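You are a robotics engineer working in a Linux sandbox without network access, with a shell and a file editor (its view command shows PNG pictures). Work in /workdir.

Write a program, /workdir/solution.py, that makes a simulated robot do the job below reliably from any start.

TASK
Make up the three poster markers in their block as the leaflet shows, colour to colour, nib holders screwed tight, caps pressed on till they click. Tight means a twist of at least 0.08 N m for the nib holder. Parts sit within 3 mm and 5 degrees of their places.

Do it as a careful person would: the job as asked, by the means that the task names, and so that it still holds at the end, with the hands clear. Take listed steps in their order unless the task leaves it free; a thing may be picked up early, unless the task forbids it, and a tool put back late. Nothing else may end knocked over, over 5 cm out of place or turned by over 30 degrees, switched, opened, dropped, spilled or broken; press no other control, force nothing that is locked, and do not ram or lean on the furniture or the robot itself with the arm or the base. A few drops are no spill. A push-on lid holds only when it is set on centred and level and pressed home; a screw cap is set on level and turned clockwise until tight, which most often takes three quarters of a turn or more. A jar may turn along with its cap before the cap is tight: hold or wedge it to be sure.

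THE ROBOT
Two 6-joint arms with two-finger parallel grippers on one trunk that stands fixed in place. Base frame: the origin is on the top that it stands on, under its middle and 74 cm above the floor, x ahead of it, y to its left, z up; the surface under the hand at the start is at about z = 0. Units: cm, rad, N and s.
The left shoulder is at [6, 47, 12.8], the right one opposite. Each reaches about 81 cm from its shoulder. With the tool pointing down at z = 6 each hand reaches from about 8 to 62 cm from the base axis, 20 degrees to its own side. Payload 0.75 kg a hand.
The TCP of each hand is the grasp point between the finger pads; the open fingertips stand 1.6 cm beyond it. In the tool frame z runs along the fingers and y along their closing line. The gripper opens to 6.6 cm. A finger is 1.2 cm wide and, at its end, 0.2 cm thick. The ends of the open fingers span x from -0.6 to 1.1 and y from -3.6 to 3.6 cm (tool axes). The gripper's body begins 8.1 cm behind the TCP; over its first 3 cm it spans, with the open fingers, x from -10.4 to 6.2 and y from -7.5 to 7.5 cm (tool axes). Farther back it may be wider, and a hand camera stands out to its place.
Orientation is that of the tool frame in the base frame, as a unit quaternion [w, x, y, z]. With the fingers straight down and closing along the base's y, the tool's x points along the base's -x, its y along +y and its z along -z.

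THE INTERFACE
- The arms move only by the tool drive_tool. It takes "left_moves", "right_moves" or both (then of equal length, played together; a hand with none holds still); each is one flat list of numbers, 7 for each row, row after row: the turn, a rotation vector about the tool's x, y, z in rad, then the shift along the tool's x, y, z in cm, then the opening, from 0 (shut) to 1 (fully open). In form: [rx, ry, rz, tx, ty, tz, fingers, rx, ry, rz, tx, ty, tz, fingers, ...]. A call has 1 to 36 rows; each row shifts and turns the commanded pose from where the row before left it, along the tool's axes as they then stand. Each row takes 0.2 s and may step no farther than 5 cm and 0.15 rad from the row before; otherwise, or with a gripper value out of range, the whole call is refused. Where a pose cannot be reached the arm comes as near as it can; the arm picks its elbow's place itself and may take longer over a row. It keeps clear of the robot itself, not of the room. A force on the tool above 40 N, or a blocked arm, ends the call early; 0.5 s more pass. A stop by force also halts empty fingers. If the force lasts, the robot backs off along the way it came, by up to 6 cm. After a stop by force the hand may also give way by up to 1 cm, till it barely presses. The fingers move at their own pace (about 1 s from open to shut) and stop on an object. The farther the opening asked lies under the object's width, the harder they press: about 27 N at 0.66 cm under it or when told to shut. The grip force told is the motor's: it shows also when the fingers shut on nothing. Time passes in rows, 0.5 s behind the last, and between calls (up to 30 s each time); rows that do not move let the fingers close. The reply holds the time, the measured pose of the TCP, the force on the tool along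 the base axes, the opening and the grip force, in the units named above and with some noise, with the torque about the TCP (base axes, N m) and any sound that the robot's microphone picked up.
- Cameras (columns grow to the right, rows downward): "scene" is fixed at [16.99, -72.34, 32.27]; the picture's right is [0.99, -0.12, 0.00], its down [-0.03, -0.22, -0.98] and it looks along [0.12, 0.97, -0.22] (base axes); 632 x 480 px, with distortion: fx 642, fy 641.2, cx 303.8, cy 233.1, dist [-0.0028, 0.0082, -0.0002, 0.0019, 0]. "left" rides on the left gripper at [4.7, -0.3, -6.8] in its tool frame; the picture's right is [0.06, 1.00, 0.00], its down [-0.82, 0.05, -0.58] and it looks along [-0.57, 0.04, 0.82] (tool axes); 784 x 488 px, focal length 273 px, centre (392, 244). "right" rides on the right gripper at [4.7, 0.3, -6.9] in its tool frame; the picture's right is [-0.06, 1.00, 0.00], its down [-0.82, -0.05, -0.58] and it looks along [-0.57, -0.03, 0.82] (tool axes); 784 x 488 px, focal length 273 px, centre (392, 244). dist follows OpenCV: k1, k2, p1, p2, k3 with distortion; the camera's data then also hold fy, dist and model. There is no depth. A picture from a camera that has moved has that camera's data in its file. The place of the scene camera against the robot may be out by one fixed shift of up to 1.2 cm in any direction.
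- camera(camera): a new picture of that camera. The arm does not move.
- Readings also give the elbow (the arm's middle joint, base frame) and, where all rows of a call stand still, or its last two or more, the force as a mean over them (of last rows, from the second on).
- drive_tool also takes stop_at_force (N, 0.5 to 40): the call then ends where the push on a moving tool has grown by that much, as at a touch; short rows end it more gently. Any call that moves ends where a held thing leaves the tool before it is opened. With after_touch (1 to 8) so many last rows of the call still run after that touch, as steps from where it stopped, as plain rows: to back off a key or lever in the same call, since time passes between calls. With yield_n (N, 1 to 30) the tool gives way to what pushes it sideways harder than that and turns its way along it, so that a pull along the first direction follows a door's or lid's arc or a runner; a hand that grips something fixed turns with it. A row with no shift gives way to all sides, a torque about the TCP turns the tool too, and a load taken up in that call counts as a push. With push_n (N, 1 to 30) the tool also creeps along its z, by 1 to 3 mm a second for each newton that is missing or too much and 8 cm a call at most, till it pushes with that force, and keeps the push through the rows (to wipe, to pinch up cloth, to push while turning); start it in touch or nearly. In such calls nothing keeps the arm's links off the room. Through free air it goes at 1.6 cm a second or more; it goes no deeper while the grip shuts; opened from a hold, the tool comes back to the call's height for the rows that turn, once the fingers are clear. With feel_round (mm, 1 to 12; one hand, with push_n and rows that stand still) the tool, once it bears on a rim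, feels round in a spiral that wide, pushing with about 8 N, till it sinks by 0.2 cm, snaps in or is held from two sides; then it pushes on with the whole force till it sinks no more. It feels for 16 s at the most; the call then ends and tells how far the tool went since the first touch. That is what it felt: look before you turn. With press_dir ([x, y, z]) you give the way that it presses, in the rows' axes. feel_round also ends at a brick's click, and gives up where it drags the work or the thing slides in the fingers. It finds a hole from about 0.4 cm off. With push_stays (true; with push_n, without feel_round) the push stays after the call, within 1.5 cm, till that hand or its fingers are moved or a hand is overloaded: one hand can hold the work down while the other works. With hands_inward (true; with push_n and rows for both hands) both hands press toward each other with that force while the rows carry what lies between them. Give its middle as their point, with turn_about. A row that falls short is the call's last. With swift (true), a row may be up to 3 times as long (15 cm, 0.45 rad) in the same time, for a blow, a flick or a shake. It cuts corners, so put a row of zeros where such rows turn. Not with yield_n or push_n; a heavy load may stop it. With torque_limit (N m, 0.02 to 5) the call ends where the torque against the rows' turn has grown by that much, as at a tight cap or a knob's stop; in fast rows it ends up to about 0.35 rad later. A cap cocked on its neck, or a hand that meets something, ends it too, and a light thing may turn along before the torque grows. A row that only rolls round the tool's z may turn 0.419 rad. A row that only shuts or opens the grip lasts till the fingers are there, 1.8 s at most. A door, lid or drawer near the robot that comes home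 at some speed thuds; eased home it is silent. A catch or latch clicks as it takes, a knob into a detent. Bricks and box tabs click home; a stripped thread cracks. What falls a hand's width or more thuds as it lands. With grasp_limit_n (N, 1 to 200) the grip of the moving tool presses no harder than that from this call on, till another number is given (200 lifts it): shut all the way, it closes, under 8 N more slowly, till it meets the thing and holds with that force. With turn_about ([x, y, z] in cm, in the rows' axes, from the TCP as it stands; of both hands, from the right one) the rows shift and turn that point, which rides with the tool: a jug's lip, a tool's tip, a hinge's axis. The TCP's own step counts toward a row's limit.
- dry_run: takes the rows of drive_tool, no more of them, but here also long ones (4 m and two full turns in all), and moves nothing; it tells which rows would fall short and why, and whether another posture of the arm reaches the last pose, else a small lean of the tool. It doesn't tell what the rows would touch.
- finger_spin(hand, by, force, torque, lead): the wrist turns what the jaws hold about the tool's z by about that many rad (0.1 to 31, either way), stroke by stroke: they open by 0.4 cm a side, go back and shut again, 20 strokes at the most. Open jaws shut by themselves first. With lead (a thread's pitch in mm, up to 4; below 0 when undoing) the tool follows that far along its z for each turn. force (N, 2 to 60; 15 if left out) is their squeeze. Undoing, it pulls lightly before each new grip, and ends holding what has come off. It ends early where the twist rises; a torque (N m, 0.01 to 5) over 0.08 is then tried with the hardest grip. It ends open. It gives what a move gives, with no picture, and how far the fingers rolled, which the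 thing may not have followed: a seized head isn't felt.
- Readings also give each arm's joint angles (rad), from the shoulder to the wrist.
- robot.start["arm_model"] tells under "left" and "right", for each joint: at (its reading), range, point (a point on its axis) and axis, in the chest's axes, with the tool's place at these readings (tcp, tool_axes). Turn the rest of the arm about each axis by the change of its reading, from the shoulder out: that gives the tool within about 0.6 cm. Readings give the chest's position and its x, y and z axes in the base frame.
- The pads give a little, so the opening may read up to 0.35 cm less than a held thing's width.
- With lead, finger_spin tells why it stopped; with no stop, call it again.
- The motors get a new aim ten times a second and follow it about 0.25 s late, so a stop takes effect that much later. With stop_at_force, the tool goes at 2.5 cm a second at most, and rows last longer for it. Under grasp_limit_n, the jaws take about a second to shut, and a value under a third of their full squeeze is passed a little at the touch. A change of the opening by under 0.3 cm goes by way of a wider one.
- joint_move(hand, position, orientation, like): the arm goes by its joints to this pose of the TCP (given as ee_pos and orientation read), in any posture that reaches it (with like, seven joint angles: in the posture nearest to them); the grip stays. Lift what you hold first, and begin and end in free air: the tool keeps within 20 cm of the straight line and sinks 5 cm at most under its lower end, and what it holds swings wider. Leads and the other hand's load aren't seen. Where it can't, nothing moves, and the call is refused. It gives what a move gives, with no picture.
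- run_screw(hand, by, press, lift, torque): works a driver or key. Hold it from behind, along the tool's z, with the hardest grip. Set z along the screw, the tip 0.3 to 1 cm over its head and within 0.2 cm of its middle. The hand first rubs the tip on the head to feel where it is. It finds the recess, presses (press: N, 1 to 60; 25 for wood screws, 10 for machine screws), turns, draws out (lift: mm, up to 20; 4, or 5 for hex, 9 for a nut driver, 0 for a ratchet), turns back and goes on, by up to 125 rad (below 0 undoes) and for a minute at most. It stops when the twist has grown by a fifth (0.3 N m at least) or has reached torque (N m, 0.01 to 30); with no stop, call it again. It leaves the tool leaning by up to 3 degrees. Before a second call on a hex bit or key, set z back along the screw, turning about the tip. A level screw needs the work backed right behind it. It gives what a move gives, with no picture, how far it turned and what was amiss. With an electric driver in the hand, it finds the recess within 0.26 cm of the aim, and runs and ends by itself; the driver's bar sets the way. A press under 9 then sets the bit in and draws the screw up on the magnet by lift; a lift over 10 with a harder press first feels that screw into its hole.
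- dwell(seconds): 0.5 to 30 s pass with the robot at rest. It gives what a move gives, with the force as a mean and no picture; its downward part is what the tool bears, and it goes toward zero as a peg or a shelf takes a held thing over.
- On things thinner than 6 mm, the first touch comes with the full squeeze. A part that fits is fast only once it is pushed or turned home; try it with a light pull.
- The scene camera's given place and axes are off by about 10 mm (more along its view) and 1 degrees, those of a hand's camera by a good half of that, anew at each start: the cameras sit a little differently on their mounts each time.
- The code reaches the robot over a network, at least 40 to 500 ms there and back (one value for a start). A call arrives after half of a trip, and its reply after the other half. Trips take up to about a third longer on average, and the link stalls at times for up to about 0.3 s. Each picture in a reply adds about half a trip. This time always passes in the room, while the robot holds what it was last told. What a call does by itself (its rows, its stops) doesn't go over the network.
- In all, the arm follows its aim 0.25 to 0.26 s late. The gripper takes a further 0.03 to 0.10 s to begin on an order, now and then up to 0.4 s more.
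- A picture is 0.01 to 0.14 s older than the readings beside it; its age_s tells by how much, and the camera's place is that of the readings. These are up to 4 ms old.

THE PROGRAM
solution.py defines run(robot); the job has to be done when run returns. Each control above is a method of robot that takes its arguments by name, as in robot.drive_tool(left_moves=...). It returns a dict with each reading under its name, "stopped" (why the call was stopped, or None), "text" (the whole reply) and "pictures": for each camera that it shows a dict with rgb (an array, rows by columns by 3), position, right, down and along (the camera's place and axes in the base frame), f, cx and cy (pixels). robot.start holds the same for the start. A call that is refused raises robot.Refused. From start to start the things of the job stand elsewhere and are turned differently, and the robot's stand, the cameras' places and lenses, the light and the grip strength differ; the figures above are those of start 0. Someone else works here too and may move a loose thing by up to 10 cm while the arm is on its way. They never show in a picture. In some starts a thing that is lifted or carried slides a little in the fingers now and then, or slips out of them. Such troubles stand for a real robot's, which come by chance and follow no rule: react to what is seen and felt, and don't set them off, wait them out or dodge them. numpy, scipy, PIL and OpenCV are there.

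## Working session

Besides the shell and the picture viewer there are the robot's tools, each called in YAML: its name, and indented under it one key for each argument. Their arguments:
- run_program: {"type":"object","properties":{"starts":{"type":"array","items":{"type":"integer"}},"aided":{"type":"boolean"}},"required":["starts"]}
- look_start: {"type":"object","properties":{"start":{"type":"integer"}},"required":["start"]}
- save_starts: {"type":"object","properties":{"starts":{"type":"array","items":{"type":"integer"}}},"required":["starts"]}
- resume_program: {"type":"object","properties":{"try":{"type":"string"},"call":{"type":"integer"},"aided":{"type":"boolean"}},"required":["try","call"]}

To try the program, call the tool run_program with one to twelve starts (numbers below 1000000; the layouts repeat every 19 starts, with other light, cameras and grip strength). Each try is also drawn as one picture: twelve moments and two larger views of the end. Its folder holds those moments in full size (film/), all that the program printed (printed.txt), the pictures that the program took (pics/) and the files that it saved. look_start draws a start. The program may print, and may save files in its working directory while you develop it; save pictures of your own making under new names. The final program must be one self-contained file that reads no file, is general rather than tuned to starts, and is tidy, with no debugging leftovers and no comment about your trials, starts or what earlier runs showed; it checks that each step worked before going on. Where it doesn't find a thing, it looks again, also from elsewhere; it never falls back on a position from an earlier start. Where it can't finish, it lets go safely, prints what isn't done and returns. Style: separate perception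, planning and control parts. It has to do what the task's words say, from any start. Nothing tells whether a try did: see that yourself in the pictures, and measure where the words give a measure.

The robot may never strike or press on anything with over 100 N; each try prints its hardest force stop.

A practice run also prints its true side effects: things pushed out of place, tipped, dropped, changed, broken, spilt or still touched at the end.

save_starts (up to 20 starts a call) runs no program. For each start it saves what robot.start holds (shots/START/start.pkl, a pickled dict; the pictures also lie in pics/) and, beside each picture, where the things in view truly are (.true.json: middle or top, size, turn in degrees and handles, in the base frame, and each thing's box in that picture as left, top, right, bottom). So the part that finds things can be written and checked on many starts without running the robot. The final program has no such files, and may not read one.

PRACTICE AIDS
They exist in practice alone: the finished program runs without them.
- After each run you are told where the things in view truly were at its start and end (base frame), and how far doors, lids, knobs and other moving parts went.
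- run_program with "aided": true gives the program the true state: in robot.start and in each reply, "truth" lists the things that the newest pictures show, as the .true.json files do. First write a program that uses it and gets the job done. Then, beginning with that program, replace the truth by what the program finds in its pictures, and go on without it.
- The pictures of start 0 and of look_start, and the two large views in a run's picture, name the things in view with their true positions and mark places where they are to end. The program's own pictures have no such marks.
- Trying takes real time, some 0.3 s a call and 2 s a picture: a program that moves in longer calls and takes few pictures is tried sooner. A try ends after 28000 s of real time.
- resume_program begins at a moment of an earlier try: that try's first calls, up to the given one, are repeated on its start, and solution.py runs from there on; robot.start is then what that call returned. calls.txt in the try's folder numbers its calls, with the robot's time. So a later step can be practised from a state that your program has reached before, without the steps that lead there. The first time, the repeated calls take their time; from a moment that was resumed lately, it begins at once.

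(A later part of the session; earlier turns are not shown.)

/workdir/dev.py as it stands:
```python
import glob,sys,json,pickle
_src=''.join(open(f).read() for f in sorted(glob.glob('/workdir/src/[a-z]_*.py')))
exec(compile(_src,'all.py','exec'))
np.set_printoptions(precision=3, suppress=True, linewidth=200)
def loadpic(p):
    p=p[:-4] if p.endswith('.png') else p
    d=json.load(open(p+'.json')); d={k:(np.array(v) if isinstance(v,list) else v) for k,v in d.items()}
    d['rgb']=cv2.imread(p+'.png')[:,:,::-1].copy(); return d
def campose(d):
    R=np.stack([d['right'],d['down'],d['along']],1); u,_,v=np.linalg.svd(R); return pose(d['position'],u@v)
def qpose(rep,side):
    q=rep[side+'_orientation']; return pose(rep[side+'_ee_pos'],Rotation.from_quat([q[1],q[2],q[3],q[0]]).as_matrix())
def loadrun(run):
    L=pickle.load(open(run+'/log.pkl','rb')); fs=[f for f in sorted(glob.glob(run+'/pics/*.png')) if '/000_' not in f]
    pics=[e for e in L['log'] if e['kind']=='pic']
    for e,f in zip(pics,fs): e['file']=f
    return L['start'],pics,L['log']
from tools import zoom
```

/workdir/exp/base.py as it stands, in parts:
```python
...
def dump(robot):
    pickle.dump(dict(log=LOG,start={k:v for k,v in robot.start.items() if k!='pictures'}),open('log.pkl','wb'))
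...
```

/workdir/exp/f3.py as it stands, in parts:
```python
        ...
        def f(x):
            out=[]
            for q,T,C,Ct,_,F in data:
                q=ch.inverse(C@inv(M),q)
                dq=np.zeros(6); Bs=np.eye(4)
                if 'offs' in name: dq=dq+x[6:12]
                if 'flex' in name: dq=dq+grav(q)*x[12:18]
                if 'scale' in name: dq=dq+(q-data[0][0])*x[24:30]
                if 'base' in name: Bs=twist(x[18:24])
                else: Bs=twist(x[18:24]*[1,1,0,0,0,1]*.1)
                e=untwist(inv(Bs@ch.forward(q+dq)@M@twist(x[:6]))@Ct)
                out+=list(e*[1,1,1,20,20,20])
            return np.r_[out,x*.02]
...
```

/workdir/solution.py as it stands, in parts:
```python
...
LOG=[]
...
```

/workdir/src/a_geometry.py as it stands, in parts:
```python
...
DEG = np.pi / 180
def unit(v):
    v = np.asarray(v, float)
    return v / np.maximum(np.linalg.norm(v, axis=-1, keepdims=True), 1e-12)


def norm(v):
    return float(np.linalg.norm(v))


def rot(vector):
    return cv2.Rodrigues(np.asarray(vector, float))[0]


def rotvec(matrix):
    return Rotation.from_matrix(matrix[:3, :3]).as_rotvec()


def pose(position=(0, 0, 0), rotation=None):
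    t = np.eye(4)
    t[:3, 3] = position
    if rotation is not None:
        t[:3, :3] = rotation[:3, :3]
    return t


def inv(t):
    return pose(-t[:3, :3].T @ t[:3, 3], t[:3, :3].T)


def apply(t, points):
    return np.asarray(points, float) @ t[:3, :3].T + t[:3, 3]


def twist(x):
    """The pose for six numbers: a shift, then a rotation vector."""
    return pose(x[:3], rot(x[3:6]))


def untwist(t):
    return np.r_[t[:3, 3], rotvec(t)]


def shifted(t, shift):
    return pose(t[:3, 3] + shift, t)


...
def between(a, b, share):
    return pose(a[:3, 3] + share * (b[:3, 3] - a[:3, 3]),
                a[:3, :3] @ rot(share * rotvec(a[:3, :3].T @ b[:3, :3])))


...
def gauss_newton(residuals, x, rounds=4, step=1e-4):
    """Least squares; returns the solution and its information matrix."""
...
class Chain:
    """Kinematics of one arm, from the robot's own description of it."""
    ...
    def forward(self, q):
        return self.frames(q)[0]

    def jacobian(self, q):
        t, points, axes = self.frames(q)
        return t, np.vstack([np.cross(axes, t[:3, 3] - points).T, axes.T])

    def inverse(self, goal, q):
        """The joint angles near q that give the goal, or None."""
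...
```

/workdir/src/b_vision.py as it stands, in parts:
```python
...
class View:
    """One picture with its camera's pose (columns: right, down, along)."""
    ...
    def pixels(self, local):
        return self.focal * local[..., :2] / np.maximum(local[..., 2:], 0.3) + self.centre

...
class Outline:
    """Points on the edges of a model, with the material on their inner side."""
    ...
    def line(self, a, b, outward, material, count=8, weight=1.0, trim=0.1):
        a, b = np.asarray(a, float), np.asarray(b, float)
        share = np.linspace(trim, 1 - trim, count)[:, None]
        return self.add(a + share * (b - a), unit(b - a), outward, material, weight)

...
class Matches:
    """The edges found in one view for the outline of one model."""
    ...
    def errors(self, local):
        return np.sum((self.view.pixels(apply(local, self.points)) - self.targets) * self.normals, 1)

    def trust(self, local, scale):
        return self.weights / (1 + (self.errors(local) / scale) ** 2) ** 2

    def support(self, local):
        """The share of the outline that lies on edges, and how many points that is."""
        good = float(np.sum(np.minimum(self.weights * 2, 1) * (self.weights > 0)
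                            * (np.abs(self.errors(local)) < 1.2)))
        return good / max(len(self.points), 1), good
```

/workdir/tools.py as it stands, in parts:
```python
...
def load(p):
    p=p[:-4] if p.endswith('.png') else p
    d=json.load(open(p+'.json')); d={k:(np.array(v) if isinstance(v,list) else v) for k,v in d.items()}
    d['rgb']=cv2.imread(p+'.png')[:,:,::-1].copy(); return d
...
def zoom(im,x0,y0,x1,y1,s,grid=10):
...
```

```bash
cd /workdir && sed -i 's/                q=ch.inverse(C@inv(M),q)/                t,J=ch.jacobian(q); G=C@inv(M); W=np.array([1,1,1,20,20,20.]); J=W[:,None]*J; q=q+np.linalg.solve(J.T@J+100*np.eye(6),J.T@(W*np.r_[G[:3,3]-t[:3,3],rotvec(G@inv(t))]))/' exp/f3.py && sed -i "s/for name in(.*/for name in('offs','offs+flex','offs+flex+base'):/" exp/f3.py && ./py exp/f3.py | cut -c1-230
```

```text
('runs/003_start15', 'left') fk err [0.021 0.022 0.032 0.001 0.001 0.001] mount sd [0.031 0.047 0.045 0.001 0.001 0.001]
  offs             pos [0.1  0.07 0.04] deg [0.2  0.2  0.13] mount [0.04 0.1  1.18] [-0.4  2.8 -3.9] off [-1.9 -0.  -0.4  3.6  2.6 -8.2] flex [ 0. -0. -0. -0. -0. -0.]
  offs+flex        pos [0.1  0.07 0.04] deg [0.19 0.21 0.13] mount [0.04 0.13 1.15] [-0.3  2.7 -3.8] off [-1.8  0.5  0.6  3.6  2.5 -8.3] flex [  0.   -0.1  -0.3  -0.3  -0.  -24.5]
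  offs+flex+base   pos [0.1  0.07 0.04] deg [0.19 0.21 0.13] mount [0.04 0.11 1.2 ] [-0.3  2.7 -3.8] off [-1.7  0.6  0.   3.5  2.5 -8.2] flex [ -0.   -0.   -0.1  -0.2  -0.  -18.7]
('runs/003_start2', 'left') fk err [0.024 0.034 0.031 0.001 0.001 0.001] mount sd [0.028 0.054 0.044 0.001 0.001 0.001]
  offs             pos [0.12 0.08 0.04] deg [0.18 0.24 0.14] mount [-0.02 -0.25 -1.93] [-0.2 -1.2  1.1] off [-1.7 -0.3  0.5  2.5  1.2  6.1] flex [-0.  0.  0. -0. -0. -0.]
  offs+flex        pos [0.12 0.08 0.04] deg [0.18 0.24 0.15] mount [-0.02 -0.22 -1.97] [-0.2 -1.2  1.1] off [-1.6 -0.1  1.4  2.5  1.1  6.1] flex [ 0.  -0.  -0.2 -0.3  0.1 -7.2]
  offs+flex+base   pos [0.12 0.06 0.04] deg [0.16 0.23 0.15] mount [-0.02 -0.21 -2.06] [-0.2 -1.3  1.2] off [-1.2 -0.6  0.7  2.4  0.7  6.2] flex [ 0.  -0.  -0.1 -1.2 -0.1 -0.2]
('runs/003_start2', 'right') fk err [0.027 0.014 0.025 0.001 0.001 0.001] mount sd [0.026 0.023 0.029 0.001 0.001 0.001]
  offs             pos [0.06 0.1  0.06] deg [0.15 0.12 0.09] mount [-0.02  0.55  0.12] [ 0.1 -0.6  2.1] off [ 0.5 -0.2 -1.   2.4 -1.5 -3.5] flex [-0.  0.  0.  0.  0. -0.]
  offs+flex        pos [0.07 0.08 0.06] deg [0.15 0.16 0.05] mount [-0.02  0.55  0.11] [ 0.1 -0.6  2.1] off [ 0.5 -0.8 -4.   2.5 -1.3 -3.6] flex [-0.   0.1  0.7 -0.1 -0.9 -2.2]
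  offs+flex+base   pos [0.06 0.04 0.05] deg [0.12 0.06 0.08] mount [-0.02  0.72 -0.05] [ 0.  -0.8  2.1] off [ 0.9 -0.4 -0.3  1.9 -1.3 -3.8] flex [ 0.  -0.  -0.1 -0.   0.2  1.3]
('runs/003_start26', 'left') fk err [0.027 0.02  0.027 0.001 0.001 0.001] mount sd [0.045 0.025 0.035 0.001 0.001 0.001]
  offs             pos [0.13 0.11 0.07] deg [0.28 0.24 0.26] mount [ 0.05 -0.06  1.33] [-0.3  3.1 -2.6] off [ 0.9  0.3 -0.6 -0.7 -1.3 -7.9] flex [ 0.  0. -0. -0.  0.  0.]
  offs+flex        pos [0.11 0.09 0.08] deg [0.32 0.2  0.2 ] mount [0.05 0.07 1.13] [-0.3  2.8 -2.1] off [ 0.9  1.8  2.7 -0.7 -1.6 -7.5] flex [-0.  -0.1 -0.8 -1.3  0.3 -7.2]
  offs+flex+base   pos [0.12 0.1  0.06] deg [0.32 0.19 0.19] mount [ 0.05 -0.13  1.4 ] [-0.3  2.8 -2. ] off [ 0.8  2.   1.6 -0.6 -1.7 -7.3] flex [ 0.  -0.1 -0.5 -0.5  0.6 -7.4]
('runs/003_start7', 'left') fk err [0.031 0.025 0.031 0.001 0.001 0.001] mount sd [0.047 0.032 0.025 0.001 0.001 0.001]
  offs             pos [0.13 0.08 0.05] deg [0.19 0.22 0.18] mount [ 0.05 -0.46 -0.63] [-0.4  1.7 -3.4] off [ 0.9  0.2 -0.5 -0.5 -1.3 -7.6] flex [ 0.  0. -0.  0. -0. -0.]
  offs+flex        pos [0.12 0.08 0.05] deg [0.21 0.21 0.16] mount [ 0.04 -0.38 -0.74] [-0.3  1.6 -3.2] off [ 0.9  1.2  2.8 -0.5 -1.5 -7.4] flex [ 0.  -0.1 -0.8 -0.7  0.4 -7.7]
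  offs+flex+base   pos [0.12 0.07 0.05] deg [0.2  0.21 0.15] mount [ 0.04 -0.57 -0.48] [-0.4  1.6 -3.1] off [ 0.9  1.4  1.7 -0.7 -1.6 -7.3] flex [ -0.   -0.1  -0.5   0.1   0.6 -22.1]
```

```bash
cd /workdir && ./py - <<'EOF'
from dev import *
def br(f):
    im=cv2.imread(f); return np.uint8(255*np.clip(im/150.,0,1)**.6)
a=zoom(br('runs/003_start2/pics/077_left.png'),0,150,784,488,2,20)
b=zoom(br('runs/003_start2/pics/085_left.png'),0,150,784,488,2,20)
cv2.imwrite('view/a.png',np.vstack([a,b]))
st,pics,_=loadrun('runs/003_start2')
print([(e['file'][-13:],e['rep'][e['cam']+'_gripper_width']) for e in pics if e['tag']])
EOF
```

```text
[('/077_left.png', 6.59), ('/080_left.png', 4.59), ('/082_left.png', 3.29), ('/085_left.png', 2.3), ('/087_left.png', 1.3), ('/090_left.png', 0.0), ('139_right.png', 6.59), ('141_right.png', 4.59), ('144_right.png', 3.29), ('146_right.png', 2.3), ('148_right.png', 1.3), ('151_right.png', 0.0)]
```

View /workdir/view/a.png

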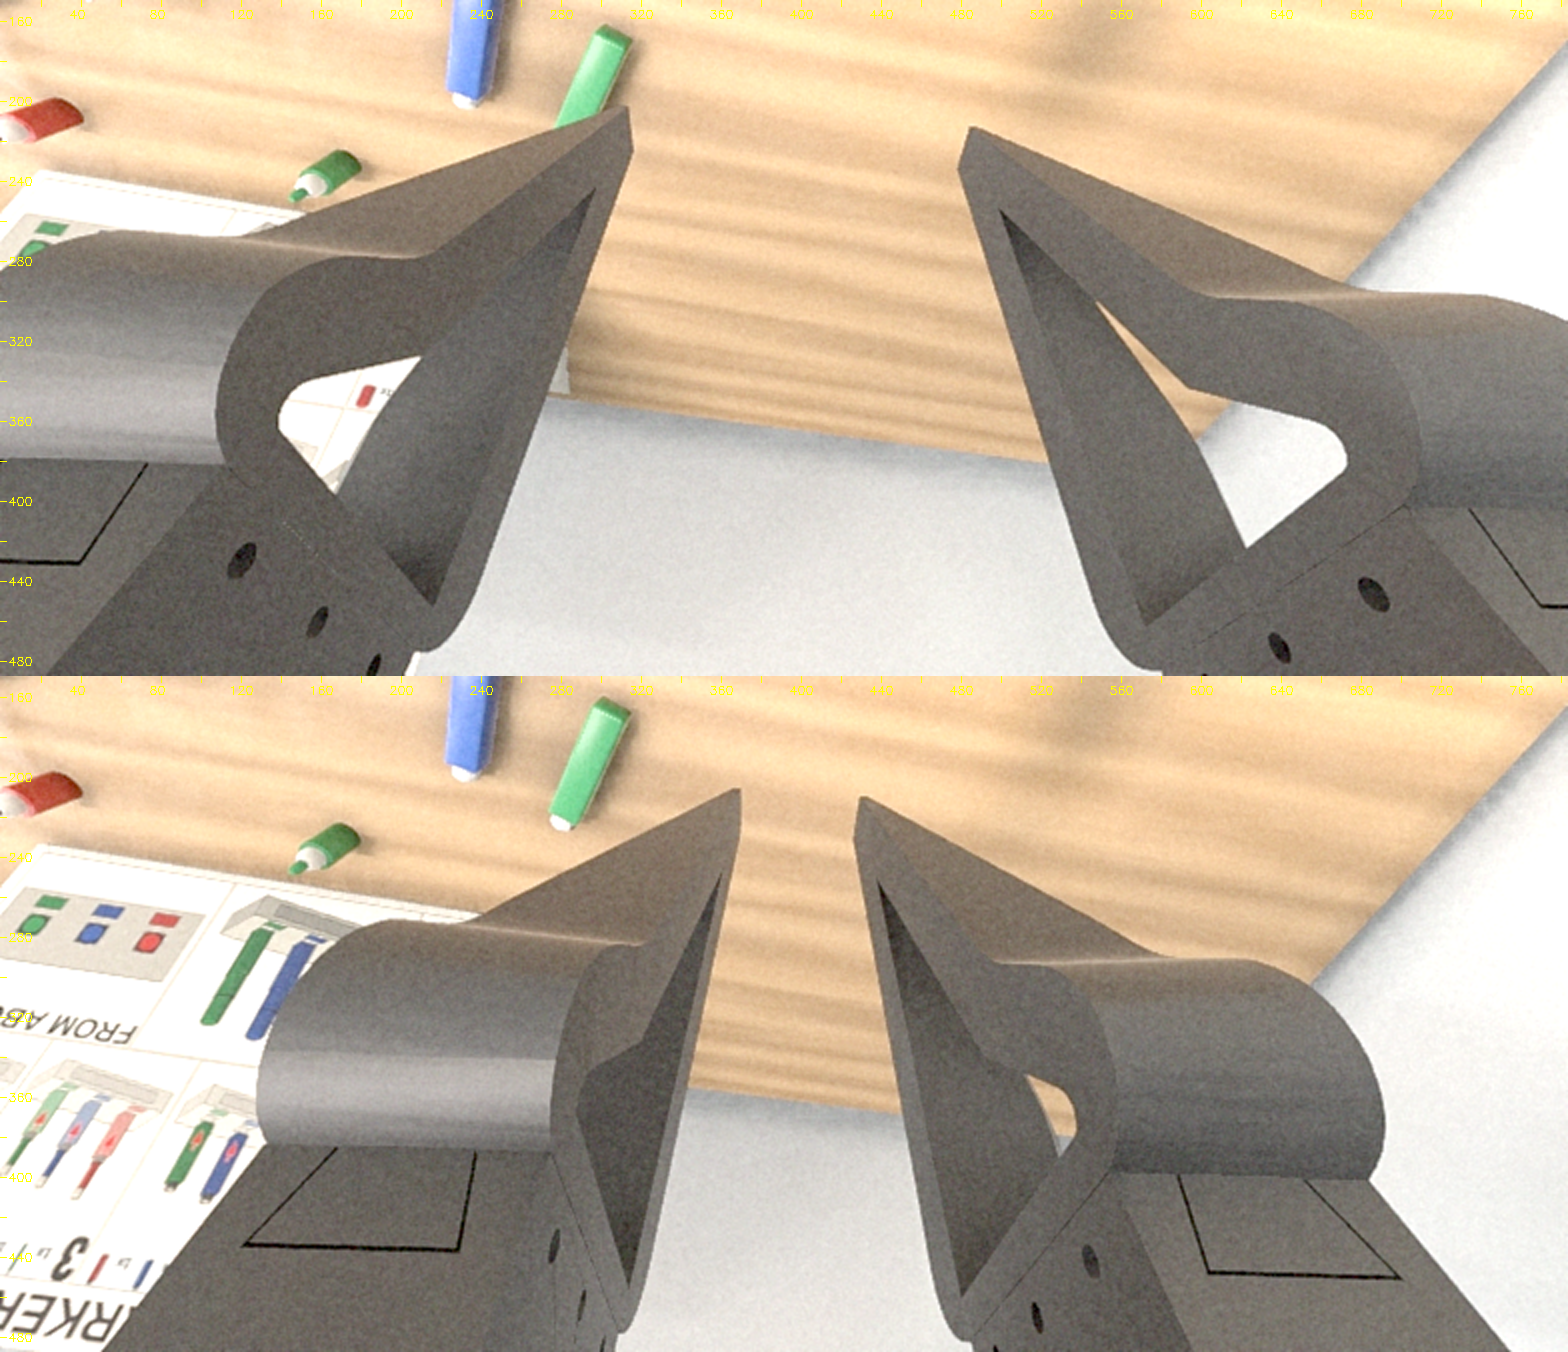

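```bash
cd /workdir && cat > exp/f4.py <<'EOF'
from dev import *
from scipy.optimize import least_squares
from scipy.sparse import lil_matrix
def finger_outline(g,w):
    xa,xb,x1,y1,x3,y3,ya,y0=g
    o=Outline()
    for s in(-1,1):
        P=lambda x,y,z:np.array([x,s*(w/2+y+y0),z])
        o.line(P(xb,0,1.6),P(x1,y1,-3.5),-s*Y,'dark',24,trim=.04)
        o.line(P(xb,0,1.6),P(xa,0,1.6),-s*Y+Z*.0,'dark',6,trim=.2)
        o.line(P(xa,ya,1.6),P(x3,y3,-1.7),X,'dark',20,trim=.05)
    return o
def nominal(side):
    s=1 if side=='left' else -1
    al=unit([-0.572,0.0345*s,0.8195]); r=unit([0.0605*s,0.998,0]); r=unit(r-al*(r@al))
    return pose([4.7,-0.27*s,-6.8],np.stack([r,np.cross(al,r),al],1))
def fitmount(g,views,M0,starts=(-1.6,-.8,0,.8,1.6),x0=None):
    best=None
    for dz in starts:
        x=np.array([0,0,dz,0,0,0.]) if x0 is None else x0.copy()
        for reach in ((24,16,10,6,3,2) if x0 is None else (4,2)):
            ms=[Matches(v,finger_outline(g,w),inv(M0@twist(x)),reach) for v,w in views]
            for sc in(reach,reach/2.5):
                ws=[np.sqrt(m.trust(inv(M0@twist(x)),sc)) for m in ms]
                k=max(reach/3,1)
                x,_=gauss_newton(lambda x:np.concatenate([w*m.errors(inv(M0@twist(x)))/k for m,w in zip(ms,ws)]+[x/[.5,.5,1.2,.015,.015,.015]]),x,2)
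        s=sum(m.support(inv(M0@twist(x)))[1] for m in ms)/len(ms)
        if best is None or s>best[0]: best=(s,x,ms)
    return best
if __name__=='__main__':
    g=np.array([.6,-.6,-1.7,0,1.4,1.4,.2,0])
    M=nominal('left')@twist([-0.02,-0.25,-1.93,-.2*DEG,-1.2*DEG,1.1*DEG])
    d=loadpic('runs/003_start2/pics/077_left'); v=View(d,np.eye(4))
    obs={6.59:[(312,202),(485.5,213),(316,225),(478.5,234),(237,445),(547,452),(140,266),(672,293)],2.3:[(369,206),(430,210),(369,228),(426,231),(321,452),(466,455),(242,269),(576,288)]}
    def f(x):
        out=[];L=inv(M@twist(x[:6]));xa,xb,x1,y1,x3,y3,ya,y0=x[6:]
        for w,o in obs.items():
            o=np.array(o)
            for k,s in enumerate((-1,1)):
                P=lambda x,y,z:v.pixels(apply(L,np.array([x,s*(w/2+y+y0),z])))
                out+=list(P(xa,0,1.6)-o[k])+list(P(xb,0,1.6)-o[2+k])
                for a,b,p in((P(xb,0,1.6),P(x1,y1,-3.5),o[4+k]),(P(xa,ya,1.6),P(x3,y3,-1.7),o[6+k])):
                    t=unit(b-a); out.append(t[0]*(p-a)[1]-t[1]*(p-a)[0])
        return np.r_[out,x[:6]/[.5,.2,.3,.003,.03,.03],(x[6:]-g)*[3,3,.1,3,.1,.1,10,3]]
    r=least_squares(f,np.r_[np.zeros(6),g]); print(r.x,r.fun[:-14].std()); g=r.x[6:]
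    sets=[]
    for run in sorted(glob.glob('runs/003_*')):
        st,pics,_=loadrun(run)
        for side in('left','right'):
            sets.append((run[9:],side,[(View(loadpic(e['file']),np.eye(4)),e['rep'][side+'_gripper_width']) for e in pics if e['tag'] and e['cam']==side and e['rep'][side+'_gripper_width']>1]))
    for s in range(19):
        for side in('left','right'):
            sets.append((s,side,[(View(loadpic(f'shots/{s}/pics/000_{side}'),np.eye(4)),6.59)]))
    xs=[None]*len(sets)
    for it in range(3):
        fits=[fitmount(g,vs,nominal(side),x0=x) for (n,side,vs),x in zip(sets,xs)]
        H=np.eye(8)*1e-3;b=np.zeros(8)
        for (n,side,vs),(s,x,ms) in zip(sets,fits):
            if s<60: continue
            L=lambda x:inv(nominal(side)@twist(x))
            idx=[[np.argmin(np.linalg.norm(np.vstack([p[0] for p in finger_outline(g,w).parts])-q,axis=1)) for q in m.points] for m,(v,w) in zip(ms,vs)]
            ws=[np.sqrt(m.trust(L(x),1)) for m in ms]
            def f(y):
                o=[]
                for m,(v,w),i,ww in zip(ms,vs,idx,ws):
                    P=np.vstack([p[0] for p in finger_outline(y[6:],w).parts])[i]
                    o.append(ww*np.sum((v.pixels(apply(L(y[:6]),P))-m.targets)*m.normals,1)/.4)
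                return np.concatenate(o+[y[:6]/[.4,.4,1,.01,.01,.01]])
            y=np.r_[x,g]; e=f(y); J=np.stack([(f(y+1e-4*u)-e)/1e-4 for u in np.eye(14)],1)
            Q=np.eye(len(e))-J[:,:6]@np.linalg.pinv(J[:,:6]); H+=J[:,6:].T@Q@J[:,6:]; b-=J[:,6:].T@Q@e
        H[:2,:2]+=1e4; b[:2]-=1e4*(g[0]+g[1])
        g=g+np.linalg.solve(H,b); xs=[f[1] if f[0]>60 else None for f in fits]
        print('g',g,'sd',np.sqrt(np.diag(np.linalg.inv(H))))
    for (n,side,vs),(s,x,ms) in list(zip(sets,fits))[:8]: print(n,side,round(s),x[:3],x[3:]/DEG,'mad %.2f'%np.median(np.abs(np.concatenate([m.errors(inv(nominal(side)@twist(x))) for m in ms]))))
    A=np.array([f[1] for f in fits[8:]]); print([round(f[0]) for f in fits[8:]]); print('mean',A.mean(0)/[1,1,1,DEG,DEG,DEG],'sd',A.std(0)/[1,1,1,DEG,DEG,DEG],'max',np.abs(A).max(0))
    for n in(2,7,15):
        for k in (0,1): x=fits[8+2*n+k][1]; print(n,k,x[:3],x[3:]/DEG)
EOF
time ./py exp/f4.py
```

```text
[-0.131  0.042  0.519 -0.     0.01  -0.017  0.734 -0.269 -2.083  0.494  1.323  1.688  0.19   0.041] 0.6152719471841793
g [ 0.501 -0.497 -2.346  0.519  1.156  1.653  0.194 -0.011] sd [0.005 0.005 0.012 0.004 0.008 0.011 0.01  0.002]
g [ 0.501 -0.498 -2.368  0.524  1.148  1.658  0.185 -0.014] sd [0.005 0.005 0.012 0.002 0.009 0.009 0.01  0.001]
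g [ 0.503 -0.499 -2.358  0.523  1.158  1.644  0.179 -0.014] sd [0.005 0.005 0.011 0.002 0.008 0.008 0.008 0.001]
start15 left 99 [0.298 0.499 1.348] [-0.325  0.241  0.086] mad 0.10
start15 right 97 [0.283 0.151 0.259] [ 0.135 -1.274  0.3  ] mad 0.09
start2 left 99 [-0.314  0.003 -1.207] [-0.043  0.047 -0.207] mad 0.08
start2 right 93 [-0.023  0.892  0.202] [-0.107  0.208  0.065] mad 0.09
start26 left 100 [0.231 0.278 1.613] [-0.198  0.935  0.974] mad 0.07
start26 right 98 [-0.675 -0.177  1.819] [-0.417 -0.146 -0.09 ] mad 0.14
start7 left 99 [ 0.279 -0.098 -0.314] [-0.133 -0.214 -0.039] mad 0.12
start7 right 94 [ 0.448  0.463 -0.379] [ 0.388 -0.247  0.693] mad 0.10
[98, 94, 97, 96, 98, 100, 99, 99, 98, 100, 93, 99, 97, 97, 93, 99, 96, 99, 99, 98, 100, 98, 94, 94, 58, 98, 100, 98, 97, 98, 60, 100, 98, 99, 100, 96, 100, 97]
mean [ 0.056  0.39   0.03  -0.087 -0.108  0.03 ] sd [0.368 0.332 0.633 0.319 0.465 0.421] max [0.828 1.009 1.293 0.013 0.021 0.025]
2 0 [-0.334  0.001 -1.209] [-0.067  0.137 -0.205]
2 1 [-0.021  0.89   0.197] [-0.135  0.211  0.058]
7 0 [ 0.258 -0.114 -0.301] [-0.242 -0.143 -0.077]
7 1 [ 0.45   0.457 -0.363] [ 0.364 -0.249  0.701]
15 0 [0.455 0.389 1.293] [-0.733 -0.913  1.111]
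15 1 [0.27  0.148 0.267] [ 0.105 -1.179  0.29 ]
real	0m16.225s
user	0m15.227s
sys	0m0.878s
```

```bash
cd /workdir && cat > exp/f5.py <<'EOF'
from f4 import *
g=np.array([0.503,-0.499,-2.358,0.523,1.158,1.644,0.179,-0.014])
res=[r for r in pickle.load(open('exp/f1.pkl','rb')) if r['sup'][1]>120]
groups={}
for r in res: groups.setdefault((r['run'],r['cam']),[]).append(r)
D=[]
W=np.array([1,1,1,20,20,20.])
for k,rs in groups.items():
    if len(rs)<7: continue
    st,pics,_=loadrun(k[0]); side=k[1]; ch=Chain(st['arm_model'][side],np.array(st['chest position']))
    x=fitmount(g,[(View(loadpic(e['file']),np.eye(4)),e['rep'][side+'_gripper_width']) for e in pics if e['tag'] and e['cam']==side and e['rep'][side+'_gripper_width']>1],nominal(side))[1]
    M=nominal(side)@twist(x)
    Mn=pose(np.mean([(inv(qpose(r['rep'],side))@campose(r['pic']))[:3,3] for r in rs],0),Rotation.from_matrix([(inv(qpose(r['rep'],side))@campose(r['pic']))[:3,:3] for r in rs]).mean().as_matrix())
    print(k,untwist(inv(nominal(side))@Mn))
    rows=[]
    for r in rs:
        q=np.array(r['rep'][side+'_joint angles'])[ch.used]; t,J=ch.jacobian(q); G=campose(r['pic'])@inv(Mn); Jw=W[:,None]*J
        q=q+np.linalg.solve(Jw.T@Jw+100*np.eye(6),Jw.T@(W*np.r_[G[:3,3]-t[:3,3],rotvec(G@inv(t))]))
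        qc=ch.inverse(pose(r['cp'],r['cR']),q)
        tau=J.T@np.r_[r['rep'][side+'_wrist_force'],100*np.array(r['rep'][side+'_wrist_torque'])]/100
        rows.append((q,r['B']@inv(r['local'])@inv(M),qc,tau))
    D.append((k,ch,rows))
pickle.dump([(k,rows) for k,ch,rows in D],open('exp/f5.pkl','wb'))
def f(x,show=False):
    out=[]
    for i,(k,ch,rows) in enumerate(D):
        y=x[3+9*i:12+9*i]; o=[]
        for q,T,qc,tau in rows:
            o.append(untwist(inv(twist([y[6],y[7],0,0,0,y[8]])@ch.forward(q+y[:6])@twist([x[0],0,x[1],0,x[2],0]))@T)*W)
        o=np.array(o); out+=list(o.ravel())+list(y[6:]*[1,1,5])
        if show: print(k,np.round(y[:6]/DEG,2),y[6:],'mean',o.mean(0).round(2),'sd',o.std(0).round(2))
    return out
r=least_squares(f,np.zeros(3+9*len(D))); print(r.x[:2],r.x[2]/DEG); f(r.x,True)
Gg=twist([r.x[0],0,r.x[1],0,r.x[2],0])
for k,ch,rows in D[:2]:
    print(k)
    for q,T,qc,tau in rows:
        t,J=ch.jacobian(q); G=T@inv(Gg); qt=ch.inverse(G,q)
        if qt is not None and qc is not None: print(q.round(1),'true-read',((qt-q)/DEG).round(1),'cmd-read',((qc-q)/DEG).round(1),'tau',tau.round(1))
EOF
./py exp/f5.py | cut -c1-200
```

```text
('runs/003_start15', 'left') [ 0.037 -0.004  0.009 -0.002 -0.    -0.   ]
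('runs/003_start2', 'left') [ 0.03   0.008  0.338 -0.002 -0.002  0.001]
('runs/003_start2', 'right') [ 0.025 -0.036 -0.015 -0.001 -0.001 -0.   ]
('runs/003_start26', 'left') [-0.047 -0.038 -0.027 -0.003 -0.001 -0.   ]
('runs/003_start7', 'left') [ 0.015  0.017  0.021 -0.003 -0.     0.001]
[ 0.404 -0.018] -0.20888152760272993
('runs/003_start15', 'left') [-2.09 -0.2   0.11  3.73  2.39 -3.74] [ 0.036  0.234 -0.008] mean [-0.    0.04  0.01  0.06  0.01 -0.  ] sd [0.07 0.07 0.04 0.08 0.08 0.03]
('runs/003_start2', 'left') [-1.74 -0.51  0.47  2.62  1.23  4.44] [ 0.013  0.058 -0.009] mean [ 0.    0.04 -0.01  0.07 -0.02 -0.  ] sd [0.06 0.1  0.04 0.1  0.08 0.03]
('runs/003_start2', 'right') [ 0.29 -0.32 -0.61  2.74 -1.6  -1.62] [ 0.027 -0.331 -0.018] mean [-0.01 -0.08  0.03 -0.15  0.08  0.  ] sd [0.08 0.07 0.11 0.07 0.06 0.08]
('runs/003_start26', 'left') [ 0.85  0.1  -0.39 -0.52 -1.39 -3.45] [0.003 0.06  0.008] mean [ 0.02 -0.01 -0.01  0.06  0.   -0.  ] sd [0.11 0.1  0.04 0.12 0.1  0.04]
('runs/003_start7', 'left') [ 0.83  0.04 -0.36 -0.37 -1.38 -3.52] [0.002 0.05  0.008] mean [-0.01  0.04 -0.    0.06 -0.02 -0.  ] sd [0.08 0.1  0.03 0.1  0.07 0.03]
('runs/003_start15', 'left')
[1.  0.1 1.3 0.  1.7 0.3] true-read [-2.6 -0.1 -0.   4.   2.5 -4.7] cmd-read [ 0.   0.6 -0.6 -0.   0.3 -0.3] tau [-0.2  1.1  3.2 -0.   1.7  0. ]
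[ 1.   0.3  1.3 -0.   1.6 -0.3] true-read [-2.2 -0.  -0.1  3.8  2.5 -4.4] cmd-read [-0.2  0.5 -0.5  0.2  0.  -0.4] tau [ 0.   1.   3.1 -0.1  2.   0. ]
[ 1.   0.3  1.4 -0.   1.5  0.3] true-read [-2.3 -0.2  0.2  4.   2.2 -4.5] cmd-read [-0.3  0.5  0.5  0.3 -0.3  0.1] tau [-0.  -1.8 -1.6  0.  -0.2 -0. ]
[ 1.1  0.3  1.2 -0.   1.7 -0.2] true-read [-2.3 -0.1 -0.   3.8  2.5 -4.4] cmd-read [-0.  -1.3 -0.5  0.3  0.2 -0.3] tau [-0.   1.8  0.3 -0.  -0.7  0. ]
[ 1.1  0.3  1.3 -0.   1.5 -0.7] true-read [-2.2 -0.5  0.5  3.7  2.  -4.3] cmd-read [-0.   0.6  0.3  0.4 -0.3 -0.4] tau [-0.3 -1.5 -1.2 -0.1  0.   0. ]
[ 1.   0.2  1.5 -0.   1.4  0.9] true-read [-2.5 -0.2  0.3  4.   2.1 -4.7] cmd-read [-0.2 -1.5  0.5  0.2 -0.3  0.5] tau [ 0.4 -0.1 -2.8  0.2 -1.8 -0. ]
[ 1.   0.3  1.2 -0.   1.7  1.5] true-read [-2.1 -0.  -0.1  3.6  2.5 -4.2] cmd-read [-0.1  0.2  0.2  0.3 -0.2  0.1] tau [-0.1  1.1  3.4  0.1  2.  -0. ]
[ 1.1  0.3  1.  -0.   1.8 -0.7] true-read [-2.2 -0.3  0.2  3.7  2.4 -4.3] cmd-read [-0.   0.3 -0.   0.4 -0.2 -0.2] tau [ 0.1  0.7  2.4 -0.   1.8  0. ]
[ 1.   0.2  1.3 -0.   1.7  0.5] true-read [-2.6 -0.5  0.5  4.   1.9 -4.7] cmd-read [-0.2 -1.4  0.5  0.3 -0.3  0.1] tau [ 0.1  0.5 -1.1 -0.  -1.3 -0. ]
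[ 0.9  0.1  1.6  0.2  1.3 -1.2] true-read [-2.   0.4 -0.6  3.5  2.9 -4.1] cmd-read [-0.1  0.4  0.5  0.6 -0.4 -0.1] tau [ 0.1 -0.8 -1.6  0.1 -0.5  0. ]
[ 1.1  0.4  1.2 -0.1  1.7  0.6] true-read [-2.4 -0.9  1.1  3.9  1.5 -4.3] cmd-read [-0.   0.5 -0.2  0.2  0.1  0. ] tau [-0.5  1.2  3.3  0.1  1.9 -0. ]
[ 0.6 -0.4  1.9  0.4  1.4 -1.2] true-read [-2.4  0.9 -1.   3.7  3.3 -4.4] cmd-read [ 0.4 -0.4  0.2 -0.1  0.3  0.2] tau [-0.5  0.1 -2.3  0.2 -1.8  0. ]
[ 1.2  0.4  1.  -0.3  1.8 -0.5] true-read [-2.  -0.  -0.2  3.4  2.6 -4. ] cmd-read [-0.   0.1  0.3  0.2 -0.2  0.3] tau [-0.7  1.3  3.6  0.2  2.3 -0. ]
[ 1.1 -0.3  1.8 -0.   1.4 -0.5] true-read [-2.6  0.4 -0.6  4.   2.9 -4.7] cmd-read [-0.6 -0.8  0.3  0.8 -0.1 -0.8] tau [ 0.3 -0.2 -2.7  0.1 -1.5  0. ]
[ 1.4  0.3  1.4 -0.5  1.6  1.6] true-read [-2.3 -0.5  0.2  3.7  2.1 -4.3] cmd-read [-0.1  0.3 -0.2  0.3 -0.   0. ] tau [-0.8  0.6  2.7  0.5  1.6 -0. ]
[0.9 0.6 1.  0.1 1.8 1.1] true-read [-2.   0.5 -1.   3.4  3.2 -4. ] cmd-read [-0.   0.3  0.3  0.4 -0.1 -0.1] tau [ 0.2  0.2  1.7 -0.   1.4  0. ]
[1.  0.4 1.4 0.1 1.5 0.7] true-read [-2.4 -0.2  0.2  4.   2.3 -4.7] cmd-read [-0.  -1.8  1.   0.6 -0.8 -0.4] tau [-0.4 -0.2 -3.1 -0.1 -2.2  0. ]
[ 0.7  0.1  1.4  0.3  1.6 -1.1] true-read [-2.   0.7 -1.2  3.5  3.3 -4. ] cmd-read [ 0.1 -1.4 -0.1  0.2 -0.1 -0.2] tau [ 0.3  1.8  1.2 -0.2 -0.3  0. ]
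[ 1.3  0.4  1.1 -0.3  1.8  1.5] true-read [-1.8 -0.3  0.5  3.2  2.1 -3.9] cmd-read [ 0.1  0.2  0.1  0.5 -0.1  0.4] tau [-1.2  1.3  3.3  0.   2.   0. ]
[0.9 0.1 1.8 0.  1.2 1.5] true-read [-2.6 -0.3  0.4  4.3  1.9 -5. ] cmd-read [-0.  -1.1  0.3  0.6 -0.  -0.4] tau [-0.2  0.3 -2.2 -0.1 -1.6  0. ]
('runs/003_start2', 'left')
[ 1.1  0.3  1.  -0.   1.8  0.4] true-read [-1.6  0.5 -1.3  2.5  2.2  4.2] cmd-read [ 0.1  1.2 -1.5  0.1  0.6 -0.3] tau [ 0.1  1.9  3.9  0.1  2.3 -0. ]
[ 1.1  0.6  0.8 -0.   1.7 -0.2] true-read [-2.1 -0.  -0.3  3.3  1.4  3.7] cmd-read [-0.2  0.8 -0.8  0.4 -0.3 -0.2] tau [0.5 2.  4.  0.3 3.1 0. ]
[ 1.   0.6  1.  -0.   1.6  0.4] true-read [-1.9 -0.2 -0.   3.   1.3  3.8] cmd-read [-0.2 -0.8  0.3  0.1 -0.4  0.4] tau [ 0.3 -1.3 -3.2  0.1 -2.2 -0. ]
[ 1.1  0.5  0.8 -0.   1.8 -0.1] true-read [-2.2  0.3 -0.8  3.3  1.8  3.7] cmd-read [ 0.1 -1.3 -0.2  0.2 -0.  -0.3] tau [-0.1  1.5  0.4 -0.  -0.6  0. ]
[ 1.1  0.5  0.9 -0.   1.7 -0.7] true-read [-2.  -0.  -0.3  3.2  1.6  3.7] cmd-read [ 0.1 -0.3  0.   0.4 -0.  -0.4] tau [-0.3 -1.6 -2.7 -0.  -1.6  0. ]
[ 1.   0.4  1.2 -0.   1.5  0.9] true-read [-1.7 -0.2 -0.1  2.7  1.4  3.9] cmd-read [-0.2 -1.4  0.2  0.2  0.1 -0. ] tau [ 0.1 -1.  -3.8 -0.  -2.5 -0. ]
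[ 1.1  0.5  0.8 -0.   1.8  1.6] true-read [-1.6 -0.  -0.4  2.4  1.4  4.1] cmd-read [ 0.1  0.3  0.   0.3 -0.1  0.2] tau [ 0.2  1.9  4.2  0.1  3.3 -0.1]
[ 1.   0.5  0.9 -0.   1.8  0.6] true-read [-1.9  0.2 -0.6  2.9  1.7  3.9] cmd-read [-0.2 -1.7  0.9  0.3 -0.6 -0.3] tau [-0.2 -1.1 -3.8 -0.  -2.9 -0. ]
[ 1.   0.3  1.3  0.2  1.4 -1.1] true-read [-1.5  0.1 -0.4  2.5  1.8  4.2] cmd-read [-0.1 -0.3  0.2  0.5 -0.2 -0.2] tau [ 0.1 -1.  -2.6  0.2 -1.4 -0. ]
[ 1.2  0.7  0.6 -0.1  2.   0.6] true-read [-1.2  0.6 -1.5  1.9  2.2  4.2] cmd-read [ 0.2  0.8 -1.   0.   0.5  0.3] tau [-0.5  1.6  3.8  0.   3.4 -0. ]
[ 0.8 -0.2  1.8  0.3  1.3 -1. ] true-read [-1.8  0.3 -0.6  2.7  2.   4. ] cmd-read [ 0.2 -0.5  0.3  0.1 -0.1  0. ] tau [ 0.  -0.2 -2.7  0.5 -1.9  0. ]
[ 1.2 -0.1  1.6 -0.   1.3 -0.4] true-read [-1.7  0.1 -0.5  2.6  1.8  3.9] cmd-read [-0.2  1.2 -1.2  0.6  0.6 -0.2] tau [-0.2  1.2  3.5 -0.   1.7 -0. ]
[ 1.1  0.4  1.2 -0.1  1.5  1.4] true-read [-1.4 -0.5  0.3  2.2  1.1  4.2] cmd-read [-0.1  0.7 -0.4  0.5  0.  -0. ] tau [ 0.1  0.9  3.4  0.2  2.2 -0.1]
[ 1.4  0.5  1.  -0.5  1.7  1.5] true-read [-1.5 -0.7  0.8  2.3  0.7  4. ] cmd-read [-0.   0.5 -0.6  0.3  0.  -0.2] tau [-1.5  1.2  3.4  0.4  2.5 -0. ]
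[1.  0.5 1.  0.1 1.6 0.8] true-read [-1.5 -0.  -0.3  2.5  1.6  4.2] cmd-read [ 0.   0.8 -0.7  0.3  0.5 -0. ] tau [1.2 1.7 3.9 0.2 2.5 0. ]
[ 0.8  0.3  1.1  0.3  1.6 -1. ] true-read [-1.6  0.6 -1.1  2.7  2.1  4.3] cmd-read [-0.1 -1.3 -0.1  0.5 -0.3 -0.4] tau [ 0.3  2.5  1.9 -0.3  0.1 -0. ]
[1.  0.3 1.5 0.  1.3 1.6] true-read [-1.6 -0.4  0.4  2.5  1.1  4. ] cmd-read [ 0.4 -1.3  0.4  0.1 -0.3  1.2] tau [ 0.3 -0.8 -3.9  0.1 -2.3 -0. ]
```

```bash
cd /workdir && cat > exp/e3.py <<'EOF'
import pickle
def qpose(rep,side):
    q=rep[side+'_orientation']; return pose(rep[side+'_ee_pos'],Rotation.from_quat([q[1],q[2],q[3],q[0]]).as_matrix())
def run(robot):
    side='right'; st=robot.start; ch=Chain(st['arm_model'][side],np.array(st['chest position']))
    cmd=[qpose(st,side)]; LOG=[]
    def send(poses,tag,**kw):
        rows=[]
        for T in poses:
            d=untwist(inv(cmd[0])@T); rows+=[*d[3:],*d[:3],1.0]; cmd[0]=T
        rep=robot.drive_tool(**{side+'_moves':[float(v) for v in rows]},**kw); log(rep,tag); return rep
    def log(rep,tag): LOG.append((tag,cmd[0].copy(),{k:v for k,v in rep.items() if k not in('pictures','truth')}))
    D=np.diag([-1.,1,-1])
    def jm(T):
        q=Rotation.from_matrix(T[:3,:3]).as_quat()
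        rep=robot.joint_move(hand=side,position=[float(v) for v in T[:3,3]],orientation=[float(v) for v in (q[3],*q[:3])]); cmd[0]=T; log(rep,'jm'); return rep
    T0=pose([25,-2,16],rot(Z*.8)@D)
    rep=jm(T0)
    for k in range(8): log(robot.dwell(seconds=.5 if k<4 else 3),'dwell')
    q0=ch.inverse(T0,np.array(rep[side+'_joint angles'])[ch.used])
    for a in [.5,1,1.5,2,2.5,3,2.5,2,1.5,1,.5,0,-.5,-1,-1.5,-2,-2,-2,2,2,2,-2,0]:
        send([ch.forward(q0+a*DEG*np.array([.5,1,1,1,1,1]))],('all',a))
    for a in (1.5,2.5):
      for s in (1,-1):
        send([ch.forward(q0+s*3*DEG*np.ones(6))],('away',s))
        send([ch.forward(q0+a*DEG*np.array([.3,1,.6,.5,.4,.4])*k) for k in (0,-1,.85,-.7,.55,-.4,.25,0)],('dither',a))
    send([T0],'home')
    for k in range(1,7): send([shifted(T0,-Z*.5*k)],('down',k))
    send([shifted(T0,-Z*z) for z in np.arange(3,12.1,1)],'lower')
    rep=send([shifted(T0,-Z*z) for z in np.arange(12,17.1,.25)],'touch',stop_at_force=5); print(rep['text'])
    for k in range(2): log(robot.dwell(seconds=1),'dwell')
    C=cmd[0]
    rep=send([shifted(C,Z*z) for z in (2,4,6,8,10)],'up10')
    for k in range(2): log(robot.dwell(seconds=8),'dwell')
    pickle.dump((st['arm_model'],LOG),open('log.pkl','wb'))
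EOF
cat src/a_geometry.py exp/e3.py > solution.py
```

```text
(no output)
```

run_program:
  starts: [7]

```text
start 7: the program crashed; ended at 41 s after 28 calls; force stops 0; side effects: none; picture: runs/004_start7/film.png
truly, at the start (base frame, cm): marker block middle [22.8, 8.2, 1.7], turned -83.0 degrees; marker barrel middle [20.0, 33.6, 1.1], turned -115.0 degrees; ink cartridge middle [33.1, -14.7, 6.4], turned -86.0 degrees; marker barrel middle [25.8, 22.0, 1.1], turned -84.0 degrees; ink cartridge middle [33.4, -19.2, 6.4], turned -86.0 degrees; marker barrel middle [32.5, 28.4, 1.1], turned -102.0 degrees; ink cartridge middle [32.7, -10.2, 6.4], turned -86.0 degrees; nib holder middle [7.0, 9.7, 2.7], turned -151.0 degrees; marker cap middle [36.0, 3.3, 1.6], turned -167.0 degrees; nib holder middle [23.2, -9.0, 2.7], turned -66.0 degrees; marker cap middle [26.3, -23.6, 1.6], turned 154.0 degrees; nib holder middle [40.2, -19.2, 2.7], turned -16.0 degrees; marker cap middle [35.3, -1.2, 1.6], turned -9.0 degrees; cartridge holder middle [33.1, -14.7, 2.0], turned -86.0 degrees; marker leaflet middle [51.9, 16.7, 13.3], turned -95.0 degrees; memo cube middle [31.0, -32.0, 2.5], turned -94.0 degrees
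truly, at the end (base frame, cm): marker block middle [22.8, 8.2, 1.7], turned -83.0 degrees; marker barrel middle [20.0, 33.6, 1.1], turned -115.0 degrees; ink cartridge middle [33.1, -14.7, 6.4], turned -86.0 degrees; marker barrel middle [25.8, 22.0, 1.1], turned -84.0 degrees; ink cartridge middle [33.4, -19.2, 6.4], turned -86.0 degrees; marker barrel middle [32.5, 28.4, 1.1], turned -102.0 degrees; ink cartridge middle [32.7, -10.2, 6.4], turned -86.0 degrees; nib holder middle [7.0, 9.7, 2.7], turned -151.0 degrees; marker cap middle [36.0, 3.3, 1.6], turned -167.0 degrees; nib holder middle [23.2, -9.0, 2.7], turned -66.0 degrees; marker cap middle [26.3, -23.6, 1.6], turned 154.0 degrees; nib holder middle [40.2, -19.2, 2.7], turned -16.0 degrees; marker cap middle [35.3, -1.2, 1.6], turned -9.0 degrees; cartridge holder middle [33.1, -14.7, 2.0], turned -86.0 degrees; marker leaflet middle [51.9, 16.7, 13.3], turned -95.0 degrees; memo cube middle [21.5, -31.5, 2.5], turned -87.0 degrees
Traceback (most recent call last):
  File "solution.py", line 171, in run
    send([ch.forward(q0+a*DEG*np.array([.5,1,1,1,1,1]))],('all',a))
    ~~~~^^^^^^^^^^^^^^^^^^^^^^^^^^^^^^^^^^^^^^^^^^^^^^^^^^^^^^^^^^^
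  File "solution.py", line 160, in send
    rep=robot.drive_tool(**{side+'_moves':[float(v) for v in rows]},**kw); log(rep,tag); return rep
Refused: row 1 steps farther than a row can; nothing moved
```

```bash
cd /workdir && ./py - <<'EOF'
from dev import *
run=sorted(glob.glob('runs/*'))[-1]
am,LOG=pickle.load(open(run+'/log.pkl','rb')); side='right'; ch=Chain(am[side],np.array([0,0,12.8]))
q0=None
for tag,C,rep in LOG:
    q=np.array(rep[side+'_joint angles'])[ch.used]; qc=ch.inverse(C,q)
    if q0 is None: q0=qc
    print('%-14s %5.1f'%(tag,rep['time_s']),'q',((q-q0)/DEG).round(1),'c-q',((qc-q)/DEG).round(2),'e',(qpose(rep,side)[:3,3]-C[:3,3]).round(2),'F',rep[side+'_wrist_force'])
EOF
```

```text
Traceback (most recent call last):
  File "<stdin>", line 3, in <module>
FileNotFoundError: [Errno 2] No such file or directory: 'runs/004_start7/log.pkl'
```

```bash
cd /workdir && python3 - <<'EOF'
s=open('exp/e3.py').read()
s=s.replace("""            d=untwist(inv(cmd[0])@T); rows+=[*d[3:],*d[:3],1.0]; cmd[0]=T
""","""            d=untwist(inv(cmd[0])@T); n=int(max(norm(d[:3])/4.9,norm(d[3:])/.149))+1; A=cmd[0]
            for k in range(1,n+1):
                U=between(A,T,k/n); d=untwist(inv(cmd[0])@U); rows+=[*d[3:],*d[:3],1.0]; cmd[0]=U
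""")
open('exp/e3.py','w').write(s)
EOF
cat src/a_geometry.py exp/e3.py > solution.py
cat > exp/s3.py <<'EOF'
from dev import *
run=sorted(glob.glob('runs/*'))[-1]
am,LOG=pickle.load(open(run+'/log.pkl','rb')); side='right'; ch=Chain(am[side],np.array([0,0,12.8]))
q0=None
for tag,C,rep in LOG:
    q=np.array(rep[side+'_joint angles'])[ch.used]; qc=ch.inverse(C,q)
    if q0 is None: q0=qc
    f=lambda a,n:' '.join('%5.*f'%(n,v) for v in a)
    print('%-12s %4.1f'%(str(tag).replace("'",'').replace(' ',''),rep['time_s']),'c-q',f((qc-q)/DEG,2),' e',f(qpose(rep,side)[:3,3]-C[:3,3],2),' F',f(rep[side+'_wrist_force'],0))
EOF
```

```text
(no output)
```

run_program:
  starts: [7]
  aided: true

```text
start 7: the program ran to its end; ended at 97 s after 54 calls; force stops 0; side effects: none; picture: runs/005_start7/film.png
truly, at the start (base frame, cm): marker block middle [22.8, 8.2, 1.7], turned -83.0 degrees; marker barrel middle [20.0, 33.6, 1.1], turned -115.0 degrees; ink cartridge middle [33.1, -14.7, 6.4], turned -86.0 degrees; marker barrel middle [25.8, 22.0, 1.1], turned -84.0 degrees; ink cartridge middle [33.4, -19.2, 6.4], turned -86.0 degrees; marker barrel middle [32.5, 28.4, 1.1], turned -102.0 degrees; ink cartridge middle [32.7, -10.2, 6.4], turned -86.0 degrees; nib holder middle [7.0, 9.7, 2.7], turned -151.0 degrees; marker cap middle [36.0, 3.3, 1.6], turned -167.0 degrees; nib holder middle [23.2, -9.0, 2.7], turned -66.0 degrees; marker cap middle [26.3, -23.6, 1.6], turned 154.0 degrees; nib holder middle [40.2, -19.2, 2.7], turned -16.0 degrees; marker cap middle [35.3, -1.2, 1.6], turned -9.0 degrees; cartridge holder middle [33.1, -14.7, 2.0], turned -86.0 degrees; marker leaflet middle [51.9, 16.7, 13.3], turned -95.0 degrees;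 memo cube middle [31.0, -32.0, 2.5], turned -94.0 degrees
truly, at the end (base frame, cm): marker block middle [22.8, 8.2, 1.7], turned -83.0 degrees; marker barrel middle [20.0, 33.6, 1.1], turned -115.0 degrees; ink cartridge middle [33.1, -14.7, 6.4], turned -86.0 degrees; marker barrel middle [25.8, 22.0, 1.1], turned -84.0 degrees; ink cartridge middle [33.4, -19.2, 6.4], turned -86.0 degrees; marker barrel middle [32.5, 28.4, 1.1], turned -102.0 degrees; ink cartridge middle [32.7, -10.2, 6.4], turned -86.0 degrees; nib holder middle [7.0, 9.7, 2.7], turned -151.0 degrees; marker cap middle [36.0, 3.3, 1.6], turned -167.0 degrees; nib holder middle [23.2, -9.0, 2.7], turned -66.0 degrees; marker cap middle [26.3, -23.6, 1.6], turned 154.0 degrees; nib holder middle [40.2, -19.2, 2.7], turned -16.0 degrees; marker cap middle [35.3, -1.2, 1.6], turned -9.0 degrees; cartridge holder middle [33.1, -14.7, 2.0], turned -86.0 degrees; marker leaflet middle [51.9, 16.7, 13.3], turned -95.0 degrees; memo cube middle [21.5, -31.5, 2.5], turned -87.0 degrees
time_s: 74.2
left_ee_pos: [32.41, 14.42, 27.59]
left_orientation: [-0.002, 0.0, 1.0, 0.003]
left_wrist_force: [-0.6, 0.7, -0.4]
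left_wrist_torque: [-0.02, -0.02, 0.02]
left_gripper_width: 6.6
left_grasp_force: 0.2
left_joint angles: [0.89, 0.241, 0.0, 1.093, -0.002, 1.817, 0.888]
left_elbow: [14.1, 36.9, 40.5]
right_ee_pos: [24.93, -2.23, 4.68]
right_orientation: [-0.004, -0.394, 0.919, -0.003]
right_wrist_force: [-3.8, -8.5, -1.5]
right_wrist_torque: [0.2, -0.16, 0.07]
right_gripper_width: 6.6
right_grasp_force: 0.0
right_joint angles: [1.169, 0.548, 0.0, 1.384, 0.002, 1.218, 0.36]
right_elbow: [14.09, -27.91, 35.29]
right joints allow a turn about the tool's z of: [2.618, -3.316]
chest position: [0.01, -0.01, 12.8]
chest axes: [[1.0, 0.0, 0.0], [0.0, 1.0, 0.0], [0.0, 0.0, 1.0]]
stopped in row 5 (right hand): the force on the tool changed by as much as was asked; the commanded pose now lies on the row's line, as far along as the tool got
```

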